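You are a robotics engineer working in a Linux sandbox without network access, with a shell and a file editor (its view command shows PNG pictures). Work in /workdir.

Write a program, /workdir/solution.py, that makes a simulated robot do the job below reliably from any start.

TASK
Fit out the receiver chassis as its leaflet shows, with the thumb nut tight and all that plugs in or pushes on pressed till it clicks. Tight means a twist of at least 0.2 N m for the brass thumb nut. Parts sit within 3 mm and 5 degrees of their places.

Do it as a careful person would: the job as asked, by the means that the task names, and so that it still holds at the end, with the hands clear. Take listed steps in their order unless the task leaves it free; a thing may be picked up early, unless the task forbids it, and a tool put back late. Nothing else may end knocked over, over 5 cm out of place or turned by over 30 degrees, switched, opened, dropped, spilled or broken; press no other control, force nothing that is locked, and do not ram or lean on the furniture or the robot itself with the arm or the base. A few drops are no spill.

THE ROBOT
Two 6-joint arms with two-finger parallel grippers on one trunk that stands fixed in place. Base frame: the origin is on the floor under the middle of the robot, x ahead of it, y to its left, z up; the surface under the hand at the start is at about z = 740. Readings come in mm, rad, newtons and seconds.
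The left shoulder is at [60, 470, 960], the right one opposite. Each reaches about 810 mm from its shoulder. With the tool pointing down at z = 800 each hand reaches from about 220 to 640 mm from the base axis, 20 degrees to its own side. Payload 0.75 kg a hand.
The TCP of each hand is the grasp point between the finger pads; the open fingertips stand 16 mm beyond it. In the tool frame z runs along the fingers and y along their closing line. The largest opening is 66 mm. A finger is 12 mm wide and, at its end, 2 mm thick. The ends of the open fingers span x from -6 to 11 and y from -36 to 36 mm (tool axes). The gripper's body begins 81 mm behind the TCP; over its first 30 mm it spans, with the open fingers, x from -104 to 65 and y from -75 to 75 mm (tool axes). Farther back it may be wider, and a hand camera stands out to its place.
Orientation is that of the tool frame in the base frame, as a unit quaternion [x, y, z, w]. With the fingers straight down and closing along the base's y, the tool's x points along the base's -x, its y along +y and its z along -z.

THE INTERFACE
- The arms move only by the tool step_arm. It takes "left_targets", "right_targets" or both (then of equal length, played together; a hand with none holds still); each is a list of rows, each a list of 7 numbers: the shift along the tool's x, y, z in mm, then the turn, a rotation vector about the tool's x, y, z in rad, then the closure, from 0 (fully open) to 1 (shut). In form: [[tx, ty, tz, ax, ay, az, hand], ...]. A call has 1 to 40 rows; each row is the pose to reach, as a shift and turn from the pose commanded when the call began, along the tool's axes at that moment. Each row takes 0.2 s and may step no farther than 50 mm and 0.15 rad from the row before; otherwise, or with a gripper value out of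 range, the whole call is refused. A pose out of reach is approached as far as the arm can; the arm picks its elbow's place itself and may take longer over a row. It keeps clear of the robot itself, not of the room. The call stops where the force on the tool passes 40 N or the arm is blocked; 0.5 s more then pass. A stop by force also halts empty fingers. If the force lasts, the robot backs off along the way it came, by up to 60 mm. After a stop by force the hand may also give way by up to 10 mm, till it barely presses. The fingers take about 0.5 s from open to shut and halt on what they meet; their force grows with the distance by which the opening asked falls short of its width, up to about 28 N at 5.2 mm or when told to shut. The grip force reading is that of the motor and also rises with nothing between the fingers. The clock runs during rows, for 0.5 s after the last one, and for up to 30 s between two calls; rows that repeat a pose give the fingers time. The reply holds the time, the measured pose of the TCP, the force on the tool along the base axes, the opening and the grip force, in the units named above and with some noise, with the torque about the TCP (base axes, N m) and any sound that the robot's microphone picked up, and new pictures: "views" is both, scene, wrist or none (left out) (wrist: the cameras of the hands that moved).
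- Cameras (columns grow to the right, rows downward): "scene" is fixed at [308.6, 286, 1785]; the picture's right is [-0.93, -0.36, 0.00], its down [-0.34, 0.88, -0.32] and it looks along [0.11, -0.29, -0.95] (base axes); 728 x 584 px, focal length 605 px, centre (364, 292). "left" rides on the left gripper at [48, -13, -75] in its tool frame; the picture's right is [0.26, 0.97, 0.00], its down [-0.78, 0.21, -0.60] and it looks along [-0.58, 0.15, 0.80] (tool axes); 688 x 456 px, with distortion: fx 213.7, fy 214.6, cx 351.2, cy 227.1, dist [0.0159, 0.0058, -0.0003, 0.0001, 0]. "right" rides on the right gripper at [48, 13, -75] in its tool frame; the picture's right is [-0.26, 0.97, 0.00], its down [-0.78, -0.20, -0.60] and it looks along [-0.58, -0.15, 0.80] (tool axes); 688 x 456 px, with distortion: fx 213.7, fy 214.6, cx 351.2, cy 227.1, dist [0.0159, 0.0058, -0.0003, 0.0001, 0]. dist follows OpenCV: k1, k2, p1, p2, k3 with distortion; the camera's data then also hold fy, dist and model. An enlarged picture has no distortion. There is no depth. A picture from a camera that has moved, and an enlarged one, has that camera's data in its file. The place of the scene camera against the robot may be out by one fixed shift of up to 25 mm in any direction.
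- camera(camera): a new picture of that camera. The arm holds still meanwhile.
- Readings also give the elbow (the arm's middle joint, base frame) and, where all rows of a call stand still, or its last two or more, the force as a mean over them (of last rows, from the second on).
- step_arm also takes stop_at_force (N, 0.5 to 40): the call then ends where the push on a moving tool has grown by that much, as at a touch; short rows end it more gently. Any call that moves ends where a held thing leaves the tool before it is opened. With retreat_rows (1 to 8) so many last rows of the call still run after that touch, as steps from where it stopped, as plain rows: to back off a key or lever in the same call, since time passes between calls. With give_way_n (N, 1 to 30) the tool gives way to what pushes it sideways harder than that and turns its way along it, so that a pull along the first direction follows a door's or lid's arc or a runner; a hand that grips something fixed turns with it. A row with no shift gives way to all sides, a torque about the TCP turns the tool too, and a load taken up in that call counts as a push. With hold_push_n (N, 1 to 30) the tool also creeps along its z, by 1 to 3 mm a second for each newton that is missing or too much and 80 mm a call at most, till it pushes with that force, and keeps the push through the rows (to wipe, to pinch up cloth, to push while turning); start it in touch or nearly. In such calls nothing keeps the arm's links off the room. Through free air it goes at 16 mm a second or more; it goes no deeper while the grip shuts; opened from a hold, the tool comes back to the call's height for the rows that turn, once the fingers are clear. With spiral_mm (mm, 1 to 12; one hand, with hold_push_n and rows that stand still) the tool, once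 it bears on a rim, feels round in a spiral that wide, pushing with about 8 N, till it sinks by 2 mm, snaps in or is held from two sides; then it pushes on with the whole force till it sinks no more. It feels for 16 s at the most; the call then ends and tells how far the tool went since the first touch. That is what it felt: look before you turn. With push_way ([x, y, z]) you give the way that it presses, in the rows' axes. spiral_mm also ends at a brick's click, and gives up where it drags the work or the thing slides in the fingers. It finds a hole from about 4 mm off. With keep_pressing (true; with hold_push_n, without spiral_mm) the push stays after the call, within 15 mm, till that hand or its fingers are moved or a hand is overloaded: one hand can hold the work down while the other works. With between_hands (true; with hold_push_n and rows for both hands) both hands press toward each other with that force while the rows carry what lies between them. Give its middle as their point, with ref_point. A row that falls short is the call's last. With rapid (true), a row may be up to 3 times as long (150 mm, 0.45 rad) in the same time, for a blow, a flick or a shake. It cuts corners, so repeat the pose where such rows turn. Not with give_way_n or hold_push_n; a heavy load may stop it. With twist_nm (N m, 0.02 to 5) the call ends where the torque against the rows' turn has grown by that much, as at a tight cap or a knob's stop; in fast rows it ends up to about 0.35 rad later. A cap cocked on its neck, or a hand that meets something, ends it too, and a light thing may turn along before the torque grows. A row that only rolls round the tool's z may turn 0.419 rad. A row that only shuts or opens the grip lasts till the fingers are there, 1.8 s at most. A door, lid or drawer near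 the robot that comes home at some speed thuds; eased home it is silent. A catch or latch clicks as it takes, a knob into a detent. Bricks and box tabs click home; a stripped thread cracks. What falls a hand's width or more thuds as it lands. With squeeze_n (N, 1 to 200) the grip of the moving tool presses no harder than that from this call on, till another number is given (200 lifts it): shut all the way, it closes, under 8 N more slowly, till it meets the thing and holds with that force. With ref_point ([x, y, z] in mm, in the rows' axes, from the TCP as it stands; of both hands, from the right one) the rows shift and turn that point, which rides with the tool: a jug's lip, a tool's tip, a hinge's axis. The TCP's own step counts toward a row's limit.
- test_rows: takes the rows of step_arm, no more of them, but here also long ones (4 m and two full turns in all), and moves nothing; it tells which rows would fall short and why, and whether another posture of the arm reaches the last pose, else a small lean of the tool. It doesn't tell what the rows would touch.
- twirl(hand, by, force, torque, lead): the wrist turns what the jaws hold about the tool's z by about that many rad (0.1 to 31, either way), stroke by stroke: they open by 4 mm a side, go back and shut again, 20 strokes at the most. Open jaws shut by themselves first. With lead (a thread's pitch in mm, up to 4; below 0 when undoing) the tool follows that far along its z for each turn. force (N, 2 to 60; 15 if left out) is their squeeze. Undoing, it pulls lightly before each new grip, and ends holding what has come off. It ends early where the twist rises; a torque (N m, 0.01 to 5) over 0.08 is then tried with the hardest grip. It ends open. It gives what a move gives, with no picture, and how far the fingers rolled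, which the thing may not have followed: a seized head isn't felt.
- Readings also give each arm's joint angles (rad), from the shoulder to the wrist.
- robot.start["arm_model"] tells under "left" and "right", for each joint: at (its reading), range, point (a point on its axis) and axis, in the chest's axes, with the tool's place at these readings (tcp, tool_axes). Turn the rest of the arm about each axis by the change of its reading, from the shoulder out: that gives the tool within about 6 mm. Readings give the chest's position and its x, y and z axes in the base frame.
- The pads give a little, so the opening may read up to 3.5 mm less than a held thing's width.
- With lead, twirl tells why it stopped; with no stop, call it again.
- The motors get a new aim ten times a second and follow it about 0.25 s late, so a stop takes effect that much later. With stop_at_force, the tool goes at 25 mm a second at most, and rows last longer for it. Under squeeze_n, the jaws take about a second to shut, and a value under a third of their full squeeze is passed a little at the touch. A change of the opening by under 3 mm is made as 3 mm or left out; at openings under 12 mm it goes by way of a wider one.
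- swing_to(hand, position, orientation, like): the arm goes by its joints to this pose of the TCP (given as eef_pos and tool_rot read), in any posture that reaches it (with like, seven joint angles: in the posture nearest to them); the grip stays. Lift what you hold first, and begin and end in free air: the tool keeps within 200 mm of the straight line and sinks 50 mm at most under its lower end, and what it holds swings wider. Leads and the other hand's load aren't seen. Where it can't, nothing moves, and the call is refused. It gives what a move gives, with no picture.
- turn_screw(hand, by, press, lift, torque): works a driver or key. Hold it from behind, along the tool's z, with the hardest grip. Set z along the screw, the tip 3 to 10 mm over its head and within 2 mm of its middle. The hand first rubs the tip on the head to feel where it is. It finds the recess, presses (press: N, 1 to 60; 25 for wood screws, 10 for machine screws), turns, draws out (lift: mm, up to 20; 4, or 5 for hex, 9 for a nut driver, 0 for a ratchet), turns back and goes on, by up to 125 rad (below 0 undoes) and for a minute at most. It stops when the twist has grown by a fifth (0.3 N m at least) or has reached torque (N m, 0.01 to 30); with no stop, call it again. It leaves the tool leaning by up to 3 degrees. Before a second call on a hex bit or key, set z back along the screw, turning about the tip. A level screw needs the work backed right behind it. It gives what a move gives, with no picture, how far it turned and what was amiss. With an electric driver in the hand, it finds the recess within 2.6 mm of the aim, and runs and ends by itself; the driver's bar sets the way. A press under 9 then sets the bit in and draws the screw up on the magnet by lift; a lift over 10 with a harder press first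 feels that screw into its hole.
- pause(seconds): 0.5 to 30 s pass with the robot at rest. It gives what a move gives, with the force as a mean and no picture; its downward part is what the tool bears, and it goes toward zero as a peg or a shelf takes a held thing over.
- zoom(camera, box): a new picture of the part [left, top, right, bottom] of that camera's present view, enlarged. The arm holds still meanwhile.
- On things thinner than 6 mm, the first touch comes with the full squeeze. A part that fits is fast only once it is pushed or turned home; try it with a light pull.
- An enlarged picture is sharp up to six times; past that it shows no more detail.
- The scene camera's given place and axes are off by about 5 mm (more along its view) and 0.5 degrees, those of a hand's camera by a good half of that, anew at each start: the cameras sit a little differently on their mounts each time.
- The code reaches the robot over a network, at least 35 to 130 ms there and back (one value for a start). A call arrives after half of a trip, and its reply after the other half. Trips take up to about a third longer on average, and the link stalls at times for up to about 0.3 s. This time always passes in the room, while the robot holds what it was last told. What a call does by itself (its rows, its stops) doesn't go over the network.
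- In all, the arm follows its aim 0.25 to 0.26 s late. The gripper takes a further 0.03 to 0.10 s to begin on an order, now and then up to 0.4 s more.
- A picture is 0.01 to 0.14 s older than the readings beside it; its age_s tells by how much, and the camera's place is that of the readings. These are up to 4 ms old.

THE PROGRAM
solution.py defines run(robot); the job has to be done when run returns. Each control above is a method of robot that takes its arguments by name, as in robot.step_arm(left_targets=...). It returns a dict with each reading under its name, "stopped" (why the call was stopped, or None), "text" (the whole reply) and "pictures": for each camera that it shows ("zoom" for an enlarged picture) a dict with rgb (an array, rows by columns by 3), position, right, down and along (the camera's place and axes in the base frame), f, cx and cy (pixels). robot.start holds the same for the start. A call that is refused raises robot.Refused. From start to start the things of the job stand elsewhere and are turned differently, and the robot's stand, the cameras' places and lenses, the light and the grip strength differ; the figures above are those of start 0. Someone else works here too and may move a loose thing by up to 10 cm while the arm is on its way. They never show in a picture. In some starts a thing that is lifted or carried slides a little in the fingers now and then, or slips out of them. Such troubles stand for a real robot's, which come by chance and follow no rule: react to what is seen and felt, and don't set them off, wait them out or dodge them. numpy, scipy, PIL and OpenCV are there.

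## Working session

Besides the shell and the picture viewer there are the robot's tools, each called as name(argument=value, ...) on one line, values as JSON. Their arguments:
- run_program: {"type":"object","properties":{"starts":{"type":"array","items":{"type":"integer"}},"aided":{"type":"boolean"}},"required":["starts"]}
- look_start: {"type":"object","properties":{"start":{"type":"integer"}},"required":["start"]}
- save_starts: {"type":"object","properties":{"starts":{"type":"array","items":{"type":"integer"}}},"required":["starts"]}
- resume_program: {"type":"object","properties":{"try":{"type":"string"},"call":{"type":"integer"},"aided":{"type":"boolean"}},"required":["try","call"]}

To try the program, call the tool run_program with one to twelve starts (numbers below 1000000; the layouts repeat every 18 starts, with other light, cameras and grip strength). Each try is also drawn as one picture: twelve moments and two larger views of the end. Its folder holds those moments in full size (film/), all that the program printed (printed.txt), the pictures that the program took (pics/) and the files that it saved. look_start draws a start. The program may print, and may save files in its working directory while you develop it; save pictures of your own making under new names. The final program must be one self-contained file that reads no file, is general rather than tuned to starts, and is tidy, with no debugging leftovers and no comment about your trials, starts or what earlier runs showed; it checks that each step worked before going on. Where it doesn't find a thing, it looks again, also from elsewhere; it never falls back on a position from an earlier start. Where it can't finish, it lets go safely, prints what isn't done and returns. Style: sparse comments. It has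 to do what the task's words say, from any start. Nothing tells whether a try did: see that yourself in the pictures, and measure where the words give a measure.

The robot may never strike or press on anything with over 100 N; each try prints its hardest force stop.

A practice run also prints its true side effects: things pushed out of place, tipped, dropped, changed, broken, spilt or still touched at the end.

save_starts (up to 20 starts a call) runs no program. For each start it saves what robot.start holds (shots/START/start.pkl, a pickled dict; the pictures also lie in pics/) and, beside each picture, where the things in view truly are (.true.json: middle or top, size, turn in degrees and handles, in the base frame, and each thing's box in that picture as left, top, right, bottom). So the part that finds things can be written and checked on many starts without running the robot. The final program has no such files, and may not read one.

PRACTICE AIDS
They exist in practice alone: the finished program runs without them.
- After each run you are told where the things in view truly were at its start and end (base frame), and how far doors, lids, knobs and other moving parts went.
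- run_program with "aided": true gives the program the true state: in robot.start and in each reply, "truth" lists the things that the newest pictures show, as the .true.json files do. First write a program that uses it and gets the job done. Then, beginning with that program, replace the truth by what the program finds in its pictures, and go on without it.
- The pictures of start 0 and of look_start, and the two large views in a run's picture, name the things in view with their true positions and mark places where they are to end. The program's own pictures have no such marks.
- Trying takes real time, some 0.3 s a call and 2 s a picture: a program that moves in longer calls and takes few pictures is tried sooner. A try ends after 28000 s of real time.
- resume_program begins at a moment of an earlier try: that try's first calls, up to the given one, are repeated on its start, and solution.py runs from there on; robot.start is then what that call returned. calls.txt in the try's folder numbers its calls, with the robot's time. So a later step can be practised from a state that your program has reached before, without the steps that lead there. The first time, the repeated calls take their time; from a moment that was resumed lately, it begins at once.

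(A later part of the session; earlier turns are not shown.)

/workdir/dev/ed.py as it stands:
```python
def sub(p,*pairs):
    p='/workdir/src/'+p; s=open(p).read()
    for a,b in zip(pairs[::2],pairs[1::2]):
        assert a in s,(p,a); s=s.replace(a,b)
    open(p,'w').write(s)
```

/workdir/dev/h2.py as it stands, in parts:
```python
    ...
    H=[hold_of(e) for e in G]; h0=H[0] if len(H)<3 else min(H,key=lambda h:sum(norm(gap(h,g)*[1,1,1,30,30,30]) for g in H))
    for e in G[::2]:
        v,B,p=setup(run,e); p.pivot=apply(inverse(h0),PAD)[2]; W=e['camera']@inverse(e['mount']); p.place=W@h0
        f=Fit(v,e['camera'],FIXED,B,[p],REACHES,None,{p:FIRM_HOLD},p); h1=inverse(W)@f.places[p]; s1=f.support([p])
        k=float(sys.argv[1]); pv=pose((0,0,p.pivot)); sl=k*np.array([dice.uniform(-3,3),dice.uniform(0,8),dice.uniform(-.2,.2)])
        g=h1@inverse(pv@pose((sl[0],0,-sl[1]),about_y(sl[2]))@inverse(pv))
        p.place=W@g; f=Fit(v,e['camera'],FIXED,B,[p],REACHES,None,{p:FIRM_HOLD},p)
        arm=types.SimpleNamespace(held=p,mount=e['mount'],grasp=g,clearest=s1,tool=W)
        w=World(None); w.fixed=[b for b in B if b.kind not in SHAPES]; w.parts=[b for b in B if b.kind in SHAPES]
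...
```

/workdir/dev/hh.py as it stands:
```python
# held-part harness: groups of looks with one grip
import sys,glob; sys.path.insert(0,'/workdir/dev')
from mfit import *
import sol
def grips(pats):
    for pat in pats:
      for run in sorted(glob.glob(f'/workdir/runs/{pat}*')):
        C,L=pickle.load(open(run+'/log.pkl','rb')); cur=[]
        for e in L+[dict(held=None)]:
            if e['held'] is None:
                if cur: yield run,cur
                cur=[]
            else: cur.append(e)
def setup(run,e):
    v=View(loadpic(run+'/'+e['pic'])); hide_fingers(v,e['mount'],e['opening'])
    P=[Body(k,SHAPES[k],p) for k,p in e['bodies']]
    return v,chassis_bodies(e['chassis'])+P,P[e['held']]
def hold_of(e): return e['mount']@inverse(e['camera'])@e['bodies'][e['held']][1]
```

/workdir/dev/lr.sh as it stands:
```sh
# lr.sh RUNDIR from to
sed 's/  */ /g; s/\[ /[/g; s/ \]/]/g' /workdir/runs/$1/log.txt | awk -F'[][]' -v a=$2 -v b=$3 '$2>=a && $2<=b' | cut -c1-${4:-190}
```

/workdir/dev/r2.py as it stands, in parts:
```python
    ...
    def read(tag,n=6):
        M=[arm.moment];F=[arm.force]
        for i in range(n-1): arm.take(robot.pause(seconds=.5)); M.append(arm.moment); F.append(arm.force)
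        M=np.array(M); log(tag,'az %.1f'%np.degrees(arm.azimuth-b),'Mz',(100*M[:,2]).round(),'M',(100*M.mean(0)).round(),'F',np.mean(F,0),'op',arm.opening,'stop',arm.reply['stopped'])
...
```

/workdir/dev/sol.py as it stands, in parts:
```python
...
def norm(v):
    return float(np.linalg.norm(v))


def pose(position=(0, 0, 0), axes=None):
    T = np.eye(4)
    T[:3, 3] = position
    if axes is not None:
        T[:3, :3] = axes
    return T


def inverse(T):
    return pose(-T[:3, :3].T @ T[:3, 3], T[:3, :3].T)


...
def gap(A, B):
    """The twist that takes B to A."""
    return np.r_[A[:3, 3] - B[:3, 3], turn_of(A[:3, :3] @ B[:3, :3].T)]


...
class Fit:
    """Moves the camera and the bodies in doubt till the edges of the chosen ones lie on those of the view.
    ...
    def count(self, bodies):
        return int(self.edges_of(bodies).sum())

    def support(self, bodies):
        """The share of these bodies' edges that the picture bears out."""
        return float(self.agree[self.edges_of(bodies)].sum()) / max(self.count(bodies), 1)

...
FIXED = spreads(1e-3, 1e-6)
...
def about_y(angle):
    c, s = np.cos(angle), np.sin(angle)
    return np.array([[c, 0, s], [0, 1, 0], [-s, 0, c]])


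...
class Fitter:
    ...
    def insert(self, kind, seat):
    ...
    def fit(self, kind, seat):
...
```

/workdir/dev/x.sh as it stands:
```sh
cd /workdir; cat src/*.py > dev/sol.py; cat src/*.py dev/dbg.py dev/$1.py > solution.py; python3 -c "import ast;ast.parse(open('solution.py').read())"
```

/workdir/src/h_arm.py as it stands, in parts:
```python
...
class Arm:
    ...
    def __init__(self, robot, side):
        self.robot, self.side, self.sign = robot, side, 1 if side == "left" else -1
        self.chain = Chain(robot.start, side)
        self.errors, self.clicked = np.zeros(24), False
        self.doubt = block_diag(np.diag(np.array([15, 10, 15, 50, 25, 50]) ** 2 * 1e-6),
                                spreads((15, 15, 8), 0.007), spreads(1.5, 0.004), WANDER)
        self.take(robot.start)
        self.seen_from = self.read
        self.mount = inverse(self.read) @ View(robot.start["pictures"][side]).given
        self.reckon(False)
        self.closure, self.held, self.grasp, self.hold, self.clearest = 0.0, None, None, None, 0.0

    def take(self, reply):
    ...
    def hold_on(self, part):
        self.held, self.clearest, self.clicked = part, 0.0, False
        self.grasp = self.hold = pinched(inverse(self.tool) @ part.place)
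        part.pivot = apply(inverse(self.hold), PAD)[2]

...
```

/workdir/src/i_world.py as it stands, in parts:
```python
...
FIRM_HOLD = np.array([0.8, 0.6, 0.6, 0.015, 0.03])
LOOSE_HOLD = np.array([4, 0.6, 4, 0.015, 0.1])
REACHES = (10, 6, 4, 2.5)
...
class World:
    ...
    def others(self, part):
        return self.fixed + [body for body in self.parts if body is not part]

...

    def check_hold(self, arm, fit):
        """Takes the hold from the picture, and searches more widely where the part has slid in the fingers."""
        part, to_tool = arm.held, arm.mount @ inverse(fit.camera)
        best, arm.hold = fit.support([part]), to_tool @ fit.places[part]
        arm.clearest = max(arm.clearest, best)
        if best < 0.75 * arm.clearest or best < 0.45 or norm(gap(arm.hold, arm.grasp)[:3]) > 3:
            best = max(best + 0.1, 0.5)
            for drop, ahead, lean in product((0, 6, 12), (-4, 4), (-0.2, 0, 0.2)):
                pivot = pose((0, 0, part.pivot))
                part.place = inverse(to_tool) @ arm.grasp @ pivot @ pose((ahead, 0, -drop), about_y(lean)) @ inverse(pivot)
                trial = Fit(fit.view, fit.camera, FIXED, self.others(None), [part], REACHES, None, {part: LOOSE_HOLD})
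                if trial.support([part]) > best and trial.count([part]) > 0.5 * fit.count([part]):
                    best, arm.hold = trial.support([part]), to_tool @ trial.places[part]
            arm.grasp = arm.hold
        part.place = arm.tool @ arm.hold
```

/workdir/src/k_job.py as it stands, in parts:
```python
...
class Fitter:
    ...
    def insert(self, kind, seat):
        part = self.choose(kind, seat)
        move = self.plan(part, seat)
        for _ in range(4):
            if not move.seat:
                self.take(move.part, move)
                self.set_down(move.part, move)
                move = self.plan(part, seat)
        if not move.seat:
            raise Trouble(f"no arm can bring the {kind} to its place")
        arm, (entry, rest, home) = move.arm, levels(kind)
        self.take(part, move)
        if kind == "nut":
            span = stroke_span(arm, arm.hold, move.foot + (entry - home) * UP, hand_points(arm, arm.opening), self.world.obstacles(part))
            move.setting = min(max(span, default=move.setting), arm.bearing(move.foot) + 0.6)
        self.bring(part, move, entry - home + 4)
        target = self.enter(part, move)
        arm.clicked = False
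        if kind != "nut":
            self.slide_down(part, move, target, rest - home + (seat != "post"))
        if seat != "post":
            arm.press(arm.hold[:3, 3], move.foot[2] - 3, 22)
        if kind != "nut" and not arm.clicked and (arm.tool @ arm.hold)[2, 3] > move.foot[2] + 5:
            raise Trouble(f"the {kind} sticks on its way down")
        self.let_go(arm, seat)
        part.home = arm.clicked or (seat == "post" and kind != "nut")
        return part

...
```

```bash
cd /workdir && python3 - <<'E'
import sys; sys.path.insert(0,'dev')
from ed import sub
s=open('src/i_world.py').read()
i=s.index('    def check_hold')
s=s[:i]+'''    def check_hold(self, arm, fit):
        """Takes the hold from the picture, and searches more widely in case the part has slid or swung in the fingers."""
        part, to_tool, pivot = arm.held, arm.mount @ inverse(fit.camera), pose((0, 0, arm.held.pivot))

        def rated(trial):
            hold = to_tool @ trial.places[part]
            slide = gap(hold @ pivot, arm.first_grasp @ pivot)
            seen = trial.support([part]) * min(1, 1.5 * trial.count([part]) / max(fit.count([part]), 1))
            return seen - 0.004 * norm(slide[:3]) - 0.35 * norm(slide[3:]), hold

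        def sought(hold):
            part.place = inverse(to_tool) @ hold
            return rated(Fit(fit.view, fit.camera, FIXED, self.others(None), [part], REACHES, None, {part: LOOSE_HOLD}))

        worth, arm.hold = rated(fit)
        if worth < 0.72 or norm(gap(arm.hold @ pivot, arm.grasp @ pivot)[:3]) > 1.2:
            slides = [pose((ahead, 0, -drop), about_y(lean)) for drop, ahead, lean in product((0, 4, 8, 12), (-2.5, 2.5), (-0.15, 0, 0.15))]
            starts = [arm.hold] + [arm.first_grasp @ pivot @ slide @ inverse(pivot) for slide in slides]
            best, hold = max(map(sought, starts), key=lambda found: found[0])
            if best > max(worth + 0.06, 0.42):
                arm.grasp = arm.hold = sought(hold)[1]
        part.place = arm.tool @ arm.hold


'''
open('src/i_world.py','w').write(s)
sub('h_arm.py','''        self.closure, self.held, self.grasp, self.hold, self.clearest = 0.0, None, None, None, 0.0
''','''        self.closure = 0.0
        self.held = self.first_grasp = self.grasp = self.hold = None
''','''        self.held, self.clearest, self.clicked = part, 0.0, False
        self.grasp = self.hold =''','''        self.held, self.clicked = part, False
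        self.first_grasp = self.grasp = self.hold =''')
E
sh dev/x.sh full; cd dev; sed -i 's/grasp=g,clearest=s1/grasp=g,first_grasp=g/; s/for e in G\[::2\]/for e in G[1:2]/' h2.py; export OMP_NUM_THREADS=1 OPENBLAS_NUM_THREADS=1; (time python3 h2.py 1 031 032_start2[0-49] 032_start33 ) > /tmp/a 2>&1 & python3 h2.py 0.4 031 032_start2[0-49] 032_start33 >/tmp/b 2>&1; wait; cat /tmp/a /tmp/b
```

```text
transformer   n 11 foot [0.4 0.2 0.2 0.2 0.1 0.1 0.1] z [0.2 0.2 0.1 0.1] lean [5. 3. 2. 2. 1.]
plate         n 12 foot [2.6 1.9 1.8 1.7 1.7 0.8 0.2] z [0.5 0.5 0.4 0.3] lean [79. 47. 45. 32. 30.]
nut           n 11 foot [2.9 2.9 2.7 2.6 1.8 1.6 1.5] z [1.7 1.6 1.6 1.4] lean [55. 51. 37. 19. 18.]
black knob    n 22 foot [0.6 0.3 0.3 0.2 0.2 0.2 0.2] z [0.6 0.3 0.3 0.3] lean [92. 21. 12.  8.  8.]
brown knob    n 11 foot [1.7 0.5 0.1 0.1 0.1 0.1 0. ] z [0.6 0.2 0.1 0.1] lean [33. 12.  9.  6.  6.]
voltage plug  n 12 foot [0.9 0.8 0.8 0.7 0.7 0.6 0.5] z [1.5 0.8 0.5 0.3] lean [81. 70. 57. 55. 54.]
green coil    n 11 foot [0.5 0.1 0.1 0.1 0.1 0.1 0. ] z [0.5 0.4 0.1 0.1] lean [22.  5.  4.  3.  3.]
yellow coil   n 11 foot [0.2 0.2 0.1 0.1 0.1 0.1 0.1] z [1.7 0.2 0.2 0.1] lean [40. 12.  8.  7.  7.]
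red coil      n 17 foot [9.5 1.1 0.1 0.1 0.1 0.1 0. ] z [9.4 1.1 0.4 0.2] lean [192.  13.   8.   6.   3.]
capacitor     n 12 foot [0.3 0.2 0.2 0.1 0.1 0.1 0.1] z [0.1 0.1 0.1 0.1] lean [21. 15. 14. 14. 14.]
copper can    n 22 foot [0.9 0.2 0.2 0.1 0.1 0.1 0.1] z [0.4 0.1 0.1 0.1] lean [35. 12.  7.  6.  5.]
short tube    n 22 foot [0.5 0.3 0.1 0.1 0.1 0.1 0.1] z [1.7 0.9 0.6 0.6] lean [30. 25. 14. 13. 12.]
screen        n 22 foot [2.3 2.1 0.1 0.1 0.1 0.  0. ] z [0.4 0.3 0.1 0.1] lean [27. 25.  7.  5.  4.]
tall tube     n 11 foot [0.1 0.1 0.1 0.  0.  0.  0. ] z [0.3 0.2 0.2 0.2] lean [8. 8. 6. 6. 6.]
yellow tube   n 11 foot [1.9 0.3 0.1 0.1 0.1 0.1 0.1] z [0.9 0.8 0.5 0.4] lean [34.  6.  6.  6.  4.]
red tube      n 11 foot [2.  1.7 0.6 0.5 0.5 0.4 0.2] z [1.8 1.2 1.  0.6] lean [40. 25. 13. 11.  8.]

real	2m42.152s
user	2m41.161s
sys	0m0.112s
transformer   n 11 foot [0.3 0.2 0.2 0.2 0.1 0.1 0.1] z [0.2 0.1 0.1 0.1] lean [7. 4. 2. 2. 1.]
plate         n 12 foot [2.6 1.9 1.8 1.7 1.6 0.8 0.6] z [0.6 0.5 0.4 0.3] lean [79. 47. 45. 35. 32.]
nut           n 11 foot [3.  2.9 2.7 2.5 2.3 1.9 1.8] z [1.6 1.6 1.5 1.4] lean [111.  53.  42.  39.  38.]
black knob    n 22 foot [0.9 0.8 0.8 0.7 0.6 0.6 0.6] z [1.2 0.8 0.6 0.5] lean [52. 50. 37. 25. 24.]
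brown knob    n 11 foot [1.7 0.5 0.5 0.5 0.3 0.1 0.1] z [1.1 0.6 0.5 0.5] lean [34. 16. 14. 12. 11.]
voltage plug  n 12 foot [0.9 0.8 0.7 0.7 0.6 0.4 0.2] z [1.5 0.8 0.3 0.3] lean [80. 70. 57. 54. 53.]
green coil    n 11 foot [0.4 0.2 0.1 0.1 0.1 0.1 0. ] z [0.2 0.2 0.2 0.2] lean [32. 10. 10.  5.  3.]
yellow coil   n 11 foot [0.4 0.4 0.3 0.2 0.1 0.1 0.1] z [0.7 0.7 0.6 0.4] lean [23. 23. 18. 13. 13.]
red coil      n 17 foot [1.1 0.7 0.4 0.3 0.2 0.2 0.2] z [1.4 1.1 0.9 0.8] lean [22. 18. 17. 14. 14.]
capacitor     n 12 foot [0.4 0.4 0.2 0.2 0.2 0.1 0.1] z [0.2 0.2 0.1 0.1] lean [17. 15. 15. 14. 14.]
copper can    n 22 foot [0.3 0.3 0.2 0.2 0.2 0.2 0.2] z [0.7 0.6 0.5 0.4] lean [12. 11. 10.  9.  8.]
short tube    n 22 foot [0.6 0.6 0.5 0.5 0.5 0.4 0.3] z [1.6 1.2 1.1 0.9] lean [26. 25. 20. 15. 13.]
screen        n 22 foot [3.8 2.1 1.2 0.2 0.1 0.1 0.1] z [1.2 0.8 0.4 0.3] lean [59. 24. 12.  8.  8.]
tall tube     n 11 foot [0.1 0.1 0.1 0.1 0.  0.  0. ] z [0.7 0.2 0.2 0.2] lean [13.  8.  6.  5.  4.]
yellow tube   n 11 foot [1.9 0.3 0.2 0.1 0.1 0.1 0.1] z [1.1 0.9 0.9 0.5] lean [35. 10. 10.  9.  4.]
red tube      n 11 foot [2.1 0.6 0.4 0.3 0.3 0.2 0.2] z [1.8 0.7 0.5 0.5] lean [36. 13.  9.  6.  4.]
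```

```bash
cd /workdir && python3 - <<'E'
import sys; sys.path.insert(0,'dev')
from ed import sub
sub('i_world.py','LOOSE_HOLD = np.array([4, 0.6, 4,','LOOSE_HOLD = np.array([1, 0.6, 4,',
'''[pose((ahead, 0, -drop), about_y(lean)) for drop, ahead, lean in product((0, 4, 8, 12), (-2.5, 2.5), (-0.15, 0, 0.15))]''',
'''[pose((0, 0, -drop), about_y(lean)) for drop, lean in product((-3, 1, 5, 9, 13), (-0.15, 0, 0.15))]''')
E
sh dev/x.sh full; cd dev; sed -i 's/dice.uniform(-3,3)/dice.uniform(-2,2)/' h2.py; export OMP_NUM_THREADS=1 OPENBLAS_NUM_THREADS=1; (time python3 h2.py 1 031 032_start2[0-49] 032_start33 ) > /tmp/a 2>&1 & python3 h2.py 0.3 031 032_start2[0-49] 032_start33 >/tmp/b 2>&1; wait; cat /tmp/a /tmp/b
```

```text
transformer   n 11 foot [0.2 0.2 0.2 0.2 0.2 0.1 0.1] z [0.2 0.1 0.1 0.1] lean [3. 2. 2. 2. 2.]
plate         n 12 foot [1.7 1.7 1.6 1.2 0.4 0.3 0.2] z [0.9 0.8 0.6 0.5] lean [88. 80. 42. 42. 36.]
nut           n 11 foot [2.7 2.2 1.8 1.7 1.5 1.2 1.1] z [1.6 1.5 1.  0.7] lean [56. 56. 29. 22. 21.]
black knob    n 22 foot [0.6 0.3 0.3 0.3 0.2 0.2 0.2] z [0.5 0.4 0.3 0.3] lean [83. 19. 14. 10.  8.]
brown knob    n 11 foot [0.2 0.1 0.1 0.1 0.1 0.1 0.1] z [0.1 0.1 0.1 0.1] lean [9. 7. 6. 5. 5.]
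voltage plug  n 12 foot [0.8 0.8 0.7 0.6 0.3 0.3 0.2] z [0.6 0.4 0.3 0.2] lean [59. 54. 46. 40.  8.]
green coil    n 11 foot [0.4 0.2 0.1 0.1 0.1 0.1 0. ] z [0.4 0.4 0.3 0.1] lean [34. 15.  8.  4.  3.]
yellow coil   n 11 foot [0.2 0.2 0.1 0.1 0.1 0.1 0.1] z [1.6 0.3 0.3 0.2] lean [38. 24. 13.  8.  7.]
red coil      n 17 foot [8.4 0.9 0.1 0.1 0.1 0.1 0.1] z [9.1 0.7 0.4 0.3] lean [187.  10.   8.   7.   7.]
capacitor     n 12 foot [0.3 0.2 0.2 0.1 0.1 0.1 0. ] z [0.1 0.1 0.1 0.1] lean [15. 13. 13. 10.  8.]
copper can    n 22 foot [0.9 0.2 0.2 0.1 0.1 0.1 0.1] z [0.4 0.2 0.2 0.1] lean [34. 13. 12.  9.  4.]
short tube    n 22 foot [0.4 0.2 0.1 0.1 0.1 0.1 0.1] z [1.5 1.  0.8 0.6] lean [25. 18. 14. 11.  9.]
screen        n 22 foot [4.6 2.7 2.1 2.1 0.1 0.1 0.1] z [2.5 0.7 0.3 0.3] lean [75. 28. 24. 15. 14.]
tall tube     n 11 foot [0.1 0.1 0.1 0.1 0.  0.  0. ] z [0.3 0.3 0.2 0.2] lean [10.  9.  7.  6.  4.]
yellow tube   n 11 foot [1.8 0.3 0.1 0.1 0.1 0.1 0.1] z [1.1 0.5 0.4 0.4] lean [26.  7.  7.  6.  4.]
red tube      n 11 foot [2.  1.6 0.7 0.5 0.4 0.3 0.3] z [2.3 1.1 1.  0.5] lean [37. 35. 28.  8.  6.]

real	1m55.428s
user	1m54.939s
sys	0m0.077s
transformer   n 11 foot [0.5 0.4 0.2 0.2 0.1 0.1 0.1] z [0.3 0.2 0.1 0.1] lean [7. 5. 5. 3. 2.]
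plate         n 12 foot [1.7 1.6 1.5 1.2 1.1 0.5 0.3] z [0.9 0.5 0.4 0.4] lean [80. 43. 43. 41. 37.]
nut           n 11 foot [2.3 2.2 2.1 1.7 1.6 1.6 1.3] z [1.5 1.2 1.  0.9] lean [112.  66.  54.  37.  30.]
black knob    n 22 foot [0.7 0.7 0.6 0.6 0.6 0.6 0.5] z [1.1 0.9 0.8 0.7] lean [41. 39. 34. 28. 25.]
brown knob    n 11 foot [0.7 0.5 0.4 0.4 0.3 0.3 0.2] z [0.8 0.7 0.6 0.4] lean [23. 10.  9.  7.  7.]
voltage plug  n 12 foot [0.9 0.8 0.6 0.6 0.3 0.2 0.2] z [0.4 0.3 0.3 0.3] lean [55. 53. 50. 39.  9.]
green coil    n 11 foot [0.5 0.4 0.4 0.3 0.2 0.2 0.2] z [0.7 0.5 0.4 0.4] lean [28. 11. 10.  9.  8.]
yellow coil   n 11 foot [1.4 0.3 0.2 0.2 0.1 0.1 0.1] z [1.1 0.5 0.4 0.4] lean [15. 15. 13. 10.  9.]
red coil      n 17 foot [1.4 1.  0.5 0.2 0.2 0.2 0.2] z [1.3 0.9 0.8 0.6] lean [15. 14. 11. 11. 11.]
capacitor     n 12 foot [0.3 0.2 0.2 0.2 0.2 0.1 0. ] z [0.1 0.1 0.1 0.1] lean [12. 11.  9.  8.  7.]
copper can    n 22 foot [0.2 0.2 0.2 0.2 0.2 0.1 0.1] z [0.5 0.4 0.4 0.4] lean [11.  9.  7.  6.  6.]
short tube    n 22 foot [0.5 0.4 0.3 0.3 0.2 0.2 0.2] z [1.1 1.1 0.9 0.8] lean [19. 16. 14. 11. 11.]
screen        n 22 foot [3.7 2.1 1.3 1.  0.2 0.2 0.1] z [1.2 1.  0.9 0.6] lean [52. 27. 11. 11.  8.]
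tall tube     n 11 foot [0.1 0.1 0.1 0.1 0.1 0.1 0.1] z [0.4 0.4 0.3 0.1] lean [9. 8. 6. 5. 4.]
yellow tube   n 11 foot [1.9 0.4 0.3 0.2 0.2 0.1 0.1] z [1.  0.9 0.8 0.6] lean [32.  7.  7.  6.  5.]
red tube      n 11 foot [1.4 0.8 0.6 0.5 0.4 0.3 0.2] z [1.4 1.1 1.1 0.8] lean [25. 11.  9.  5.  4.]
```

```bash
cd /workdir && sh dev/lr.sh 032_start24 294 322 130; echo; sh dev/lr.sh 032_start33 412 445 130; echo; sh dev/lr.sh 032_start24 712 740 130; grep -h "settle [5-7]" runs/032*/log.txt | wc -l;  grep -h "settle" runs/032*/log.txt | wc -l; grep -h "settle 7" runs/032*/log.txt | sed 's/  */ /g' | tr '\n' ' '
```

```text
[296] lower (6.0) n 5 [0.6 -0.8 5.7] [4.1 -5.8 3.4]
[298] lower (2.3) n 2 [0.4 -0.9 2.2] [2.8 -1.9 3.9]
[299] bear 4 F [4.9 -4.1 8.2] op 19.0 foot [486.1 1.1 791.] lean [-1. 8.]
[300] bear 7 F [8.1 -9.6 11.5] op 19.0 foot [486. 1. 790.8] lean [1. 9.]
[301] bear 10 F [9.1 -11.1 12.1] op 19.0 foot [486. 0.9 790.8] lean [0. 10.]
[302] bear 13 F [6. -8.5 15.7] op 19.0 foot [485.9 0.9 790.7] lean [0. 10.]
[303] bear 16 F [6.4 -8.8 17.8] op 19.0 foot [485.9 0.9 790.6] lean [-0. 10.]
[304] bear 19 F [7.9 -9.4 20.6] op 19.0 foot [485.8 0.8 790.5] lean [-0. 10.]
[305] bear 22 F [10.5 -12.3 21.3] op 19.0 foot [485.4 1.2 790.] lean [2. 10.]
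[306] bear 0 F [5.9 -7.3 1.2] op 19.0 foot [485.6 1.8 790.1] lean [2. 12.]
[307] jaws F [0.6 -0.7 0.3] op 31.1 tcp [480.7 7. 807.6]
[308] look l ov 0.72 ch 0.71/734 d 0.1 2 | black knob 0.96/62 d [0.6 -0.1 0.7]
[308] TOPPRESS black knob
[309] look l ov 0.72 ch 0.71/687 d 0.5 1 | black knob 0.90/60 d [0.5 -0.1 0.6]
[311] settle 2 [0.1 0.8 -1.9]
[316] lower (0.0) n 5 [1.5 -2. 1.1] [-3.7 3.1 8.]
[317] bear 4 F [-0.9 0.6 9.3] op 8.1 tcp [489.2 -2. 826.6]
[318] bear 7 F [-1.2 1.6 13.3] op 8.1 tcp [489.3 -2.2 826.3]
[319] * heard: snap
[319] bear 10 F [1.6 -1.6 15.4] op 8.1 tcp [489.2 -2.4 825.4]
[320] bear 0 F [-6. 6.4 2.8] op 8.1 tcp [489.5 -2.4 825.7]
[321] look l ov 0.71 ch 0.70/644 d 0.2 1 | black knob 0.92/62 d [0.4 -0.2 -0.4]
[321] DONE black knob volume 42
[321] ===== black knob tone right t30 -40 +0 c13 [419.6 -123.6 740.] [486. -50.5 790.]

[412] look r ov 0.84 ch 0.00/0 d 0.2 1 | held 0.94/79 [1. -0.3 0.2] [4. 7.]
[413] look r ov 0.72 ch 0.79/229 d 2.5 4 | held 0.82/78 [1. -0.2 0.2] [3. -12.]
[414] look r ov 0.71 ch 0.76/206 d 0.2 1 | held 0.79/78 [0.9 -0.2 0.3] [2. -16.]
[416] settle 2 [-0.2 0.2 -0.4]
[419] lower (6.0) n 3 [0.4 0.2 4.2] [-1.6 -2.6 2.5]
[420] lower (2.3) n 1 [0.4 0.5 2.1] [-1.5 -1.8 1.9]
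[421] bear 4 F [1.2 1. 7.2] op 30.7 foot [474.8 -100.5 790.5] lean [3. 6.]
[422] bear 7 F [0.5 -0.4 7.5] op 30.7 foot [474.4 -100.8 790.4] lean [6. 6.]
[423] bear 10 F [0.8 -0.2 11.6] op 30.7 foot [474.4 -100.8 790.3] lean [6. 8.]
[424] bear 13 F [2.4 2.6 15.5] op 30.7 foot [474.6 -100.6 790.1] lean [5. 8.]
[425] bear 16 F [0.4 -1.5 16.6] op 30.7 foot [474.5 -100.9 790.] lean [5. 10.]
[426] bear 19 F [1.7 1.4 18.5] op 30.7 foot [474.6 -101. 790.1] lean [5. 10.]
[427] bear 22 F [3. 3. 21.5] op 30.7 foot [474.5 -100.9 790.] lean [6. 8.]
[428] bear 0 F [0.5 -0.5 -1.1] op 30.7 foot [474.8 -100.8 790.7] lean [5. 8.]
[429] jaws F [0. -0.6 -0.5] op 42.7 tcp [473.7 -100.5 812.3]
[430] look r ov 0.74 ch 0.83/409 d 0.1 1 | brown knob 0.92/97 d [0.3 0.4 0.5]
[430] TOPPRESS brown knob
[431] look r ov 0.76 ch 0.86/314 d 0.2 1 | brown knob 0.91/94 d [0.2 0.4 0.6]
[434] settle 3 [0.4 1. -0.7]
[439] lower (0.0) n 5 [1.4 1.4 0.9] [-4.1 -3.3 9.8]
[440] bear 4 F [-5.2 -4.7 14.1] op 7.4 tcp [478.5 -96.5 826.1]
[441] bear 7 F [-1. -1.3 16.1] op 7.4 tcp [478.5 -96.5 825.9]
[442] bear 10 F [0.6 -0.2 17.6] op 7.4 tcp [478.5 -96.5 825.7]
[443] * heard: snap
[443] bear 13 F [-2.1 -3.5 21.8] op 7.4 tcp [478.2 -96.8 824.9]
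[444] bear 0 F [-1.7 -2.1 2.1] op 7.4 tcp [478. -96.8 825.3]
[445] look r ov 0.75 ch 0.85/261 d 0.4 1 | brown knob 0.91/81 d [0.3 0.6 -0.6]
[445] DONE brown knob tuning 42
[445] ===== voltage plug volts left t35 -40 +30 c2 [517.1 306.7 740.] [601.3 75.2 788.]

[717] lower (2.3) n 13 [-0.2 0.4 1.2] [-0.2 -0.3 0.9]
[718] bear 4 F [-3.5 -1.2 6.9] op 38.1 foot [552.3 -107.5 787.1] lean [7. 8.]
[719] bear 7 F [0.7 0.3 9.7] op 38.1 foot [552.6 -107.4 787.] lean [6. 7.]
[720] bear 10 F [1.8 1.7 13.8] op 38.1 foot [552.7 -107.5 786.9] lean [5. 7.]
[721] bear 13 F [1.1 0.2 16.2] op 38.1 foot [552.5 -108.1 786.7] lean [5. 9.]
[722] bear 16 F [3.4 1.7 15.9] op 37.8 foot [550.9 -109.5 782.2] lean [12. 16.]
[723] bear 0 F [-2.7 -2.8 -0.2] op 37.5 foot [550.9 -109.2 782.1] lean [13. 13.]
[724] jaws F [-3. -2. -0.2] op 49.6 tcp [551. -109.8 859.]
[725] look r ov 0.68 ch 0.68/593 d 0.5 3 | screen 0.61/143 d [-0.1 0.8 1.]
[725] TOPPRESS screen
[726] look r ov 0.66 ch 0.67/587 d 0.5 3 | screen 0.59/115 d [-0.4 -0.1 1.4]
[728] settle 2 [-0. 0.1 -1.1]
[733] lower (0.0) n 5 [1. 0.7 1.2] [-5.5 -3.2 8.]
[734] bear 4 F [-1.8 0.1 13.5] op 23.5 tcp [556. -105. 887.3]
[735] bear 7 F [3.4 2.3 16.5] op 23.5 tcp [557.1 -104.3 887.2]
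[736] * heard: snap
[736] bear 10 F [-0.4 0.4 19.3] op 23.5 tcp [554.9 -105.6 886.5]
[737] bear 0 F [2.8 1.6 8.8] op 23.5 tcp [554.8 -105.6 886.5]
[738] look r ov 0.64 ch 0.65/558 d 0.3 1 | screen 0.57/113 d [-0.5 -0. 0.1]
[738] DONE screen EF2 51
[738] ===== tall tube EL3 left t45 -20 +0 c1 [713.8 219.5 740.] [615.5 12.4 788.]
57
822
[571] settle 7 [ 1.1 -0.7 -1.2] [56] settle 7 [-0.1 1.3 -0.2] [289] settle 7 [ 0.7 0.5 -0.2] [340] settle 7 [ 0.1 -1.1 2.3] [471] settle 7 [0.9 0.3 0.8] [585] settle 7 [1.3 0.1 3.2] [315] settle 7 [ 1.7 -1. 3.8] [681] settle 7 [ 1.2 -1. 3. ] [80] settle 7 [-0.3 -0.4 -1. ] [560] settle 7 [-0.7 -0.7 0.5] [688] settle 7 [0.6 1.1 2.2] [96] settle 7 [-0.7 -1.2 1.9] [375] settle 7 [1.1 0.6 2.5] [93] settle 7 [ 2.7 -2.3 4.3] [524] settle 7 [-0.4 -0.6 0.3] [692] settle 7 [0.7 1. 1.3] [744] settle 7 [ 1.4 -0.5 0.8] [787] settle 7 [ 0.8 -0.6 -0.2] [63] settle 7 [0.9 0.1 1.1] [73] settle 7 [ 1. -0.5 1.4] [387] settle 7 [-0.2 -1.9 1.2] [813] settle 7 [-0.5 -0.7 1.1] [58] settle 7 [ 0.3 -1. 1.3] 
```

```bash
cd /workdir && sed -i 's/move.foot\[2\] - 3, 22)/move.foot[2] - 3, 25)/' src/k_job.py && sh dev/x.sh full
```

```text
(no output)
```

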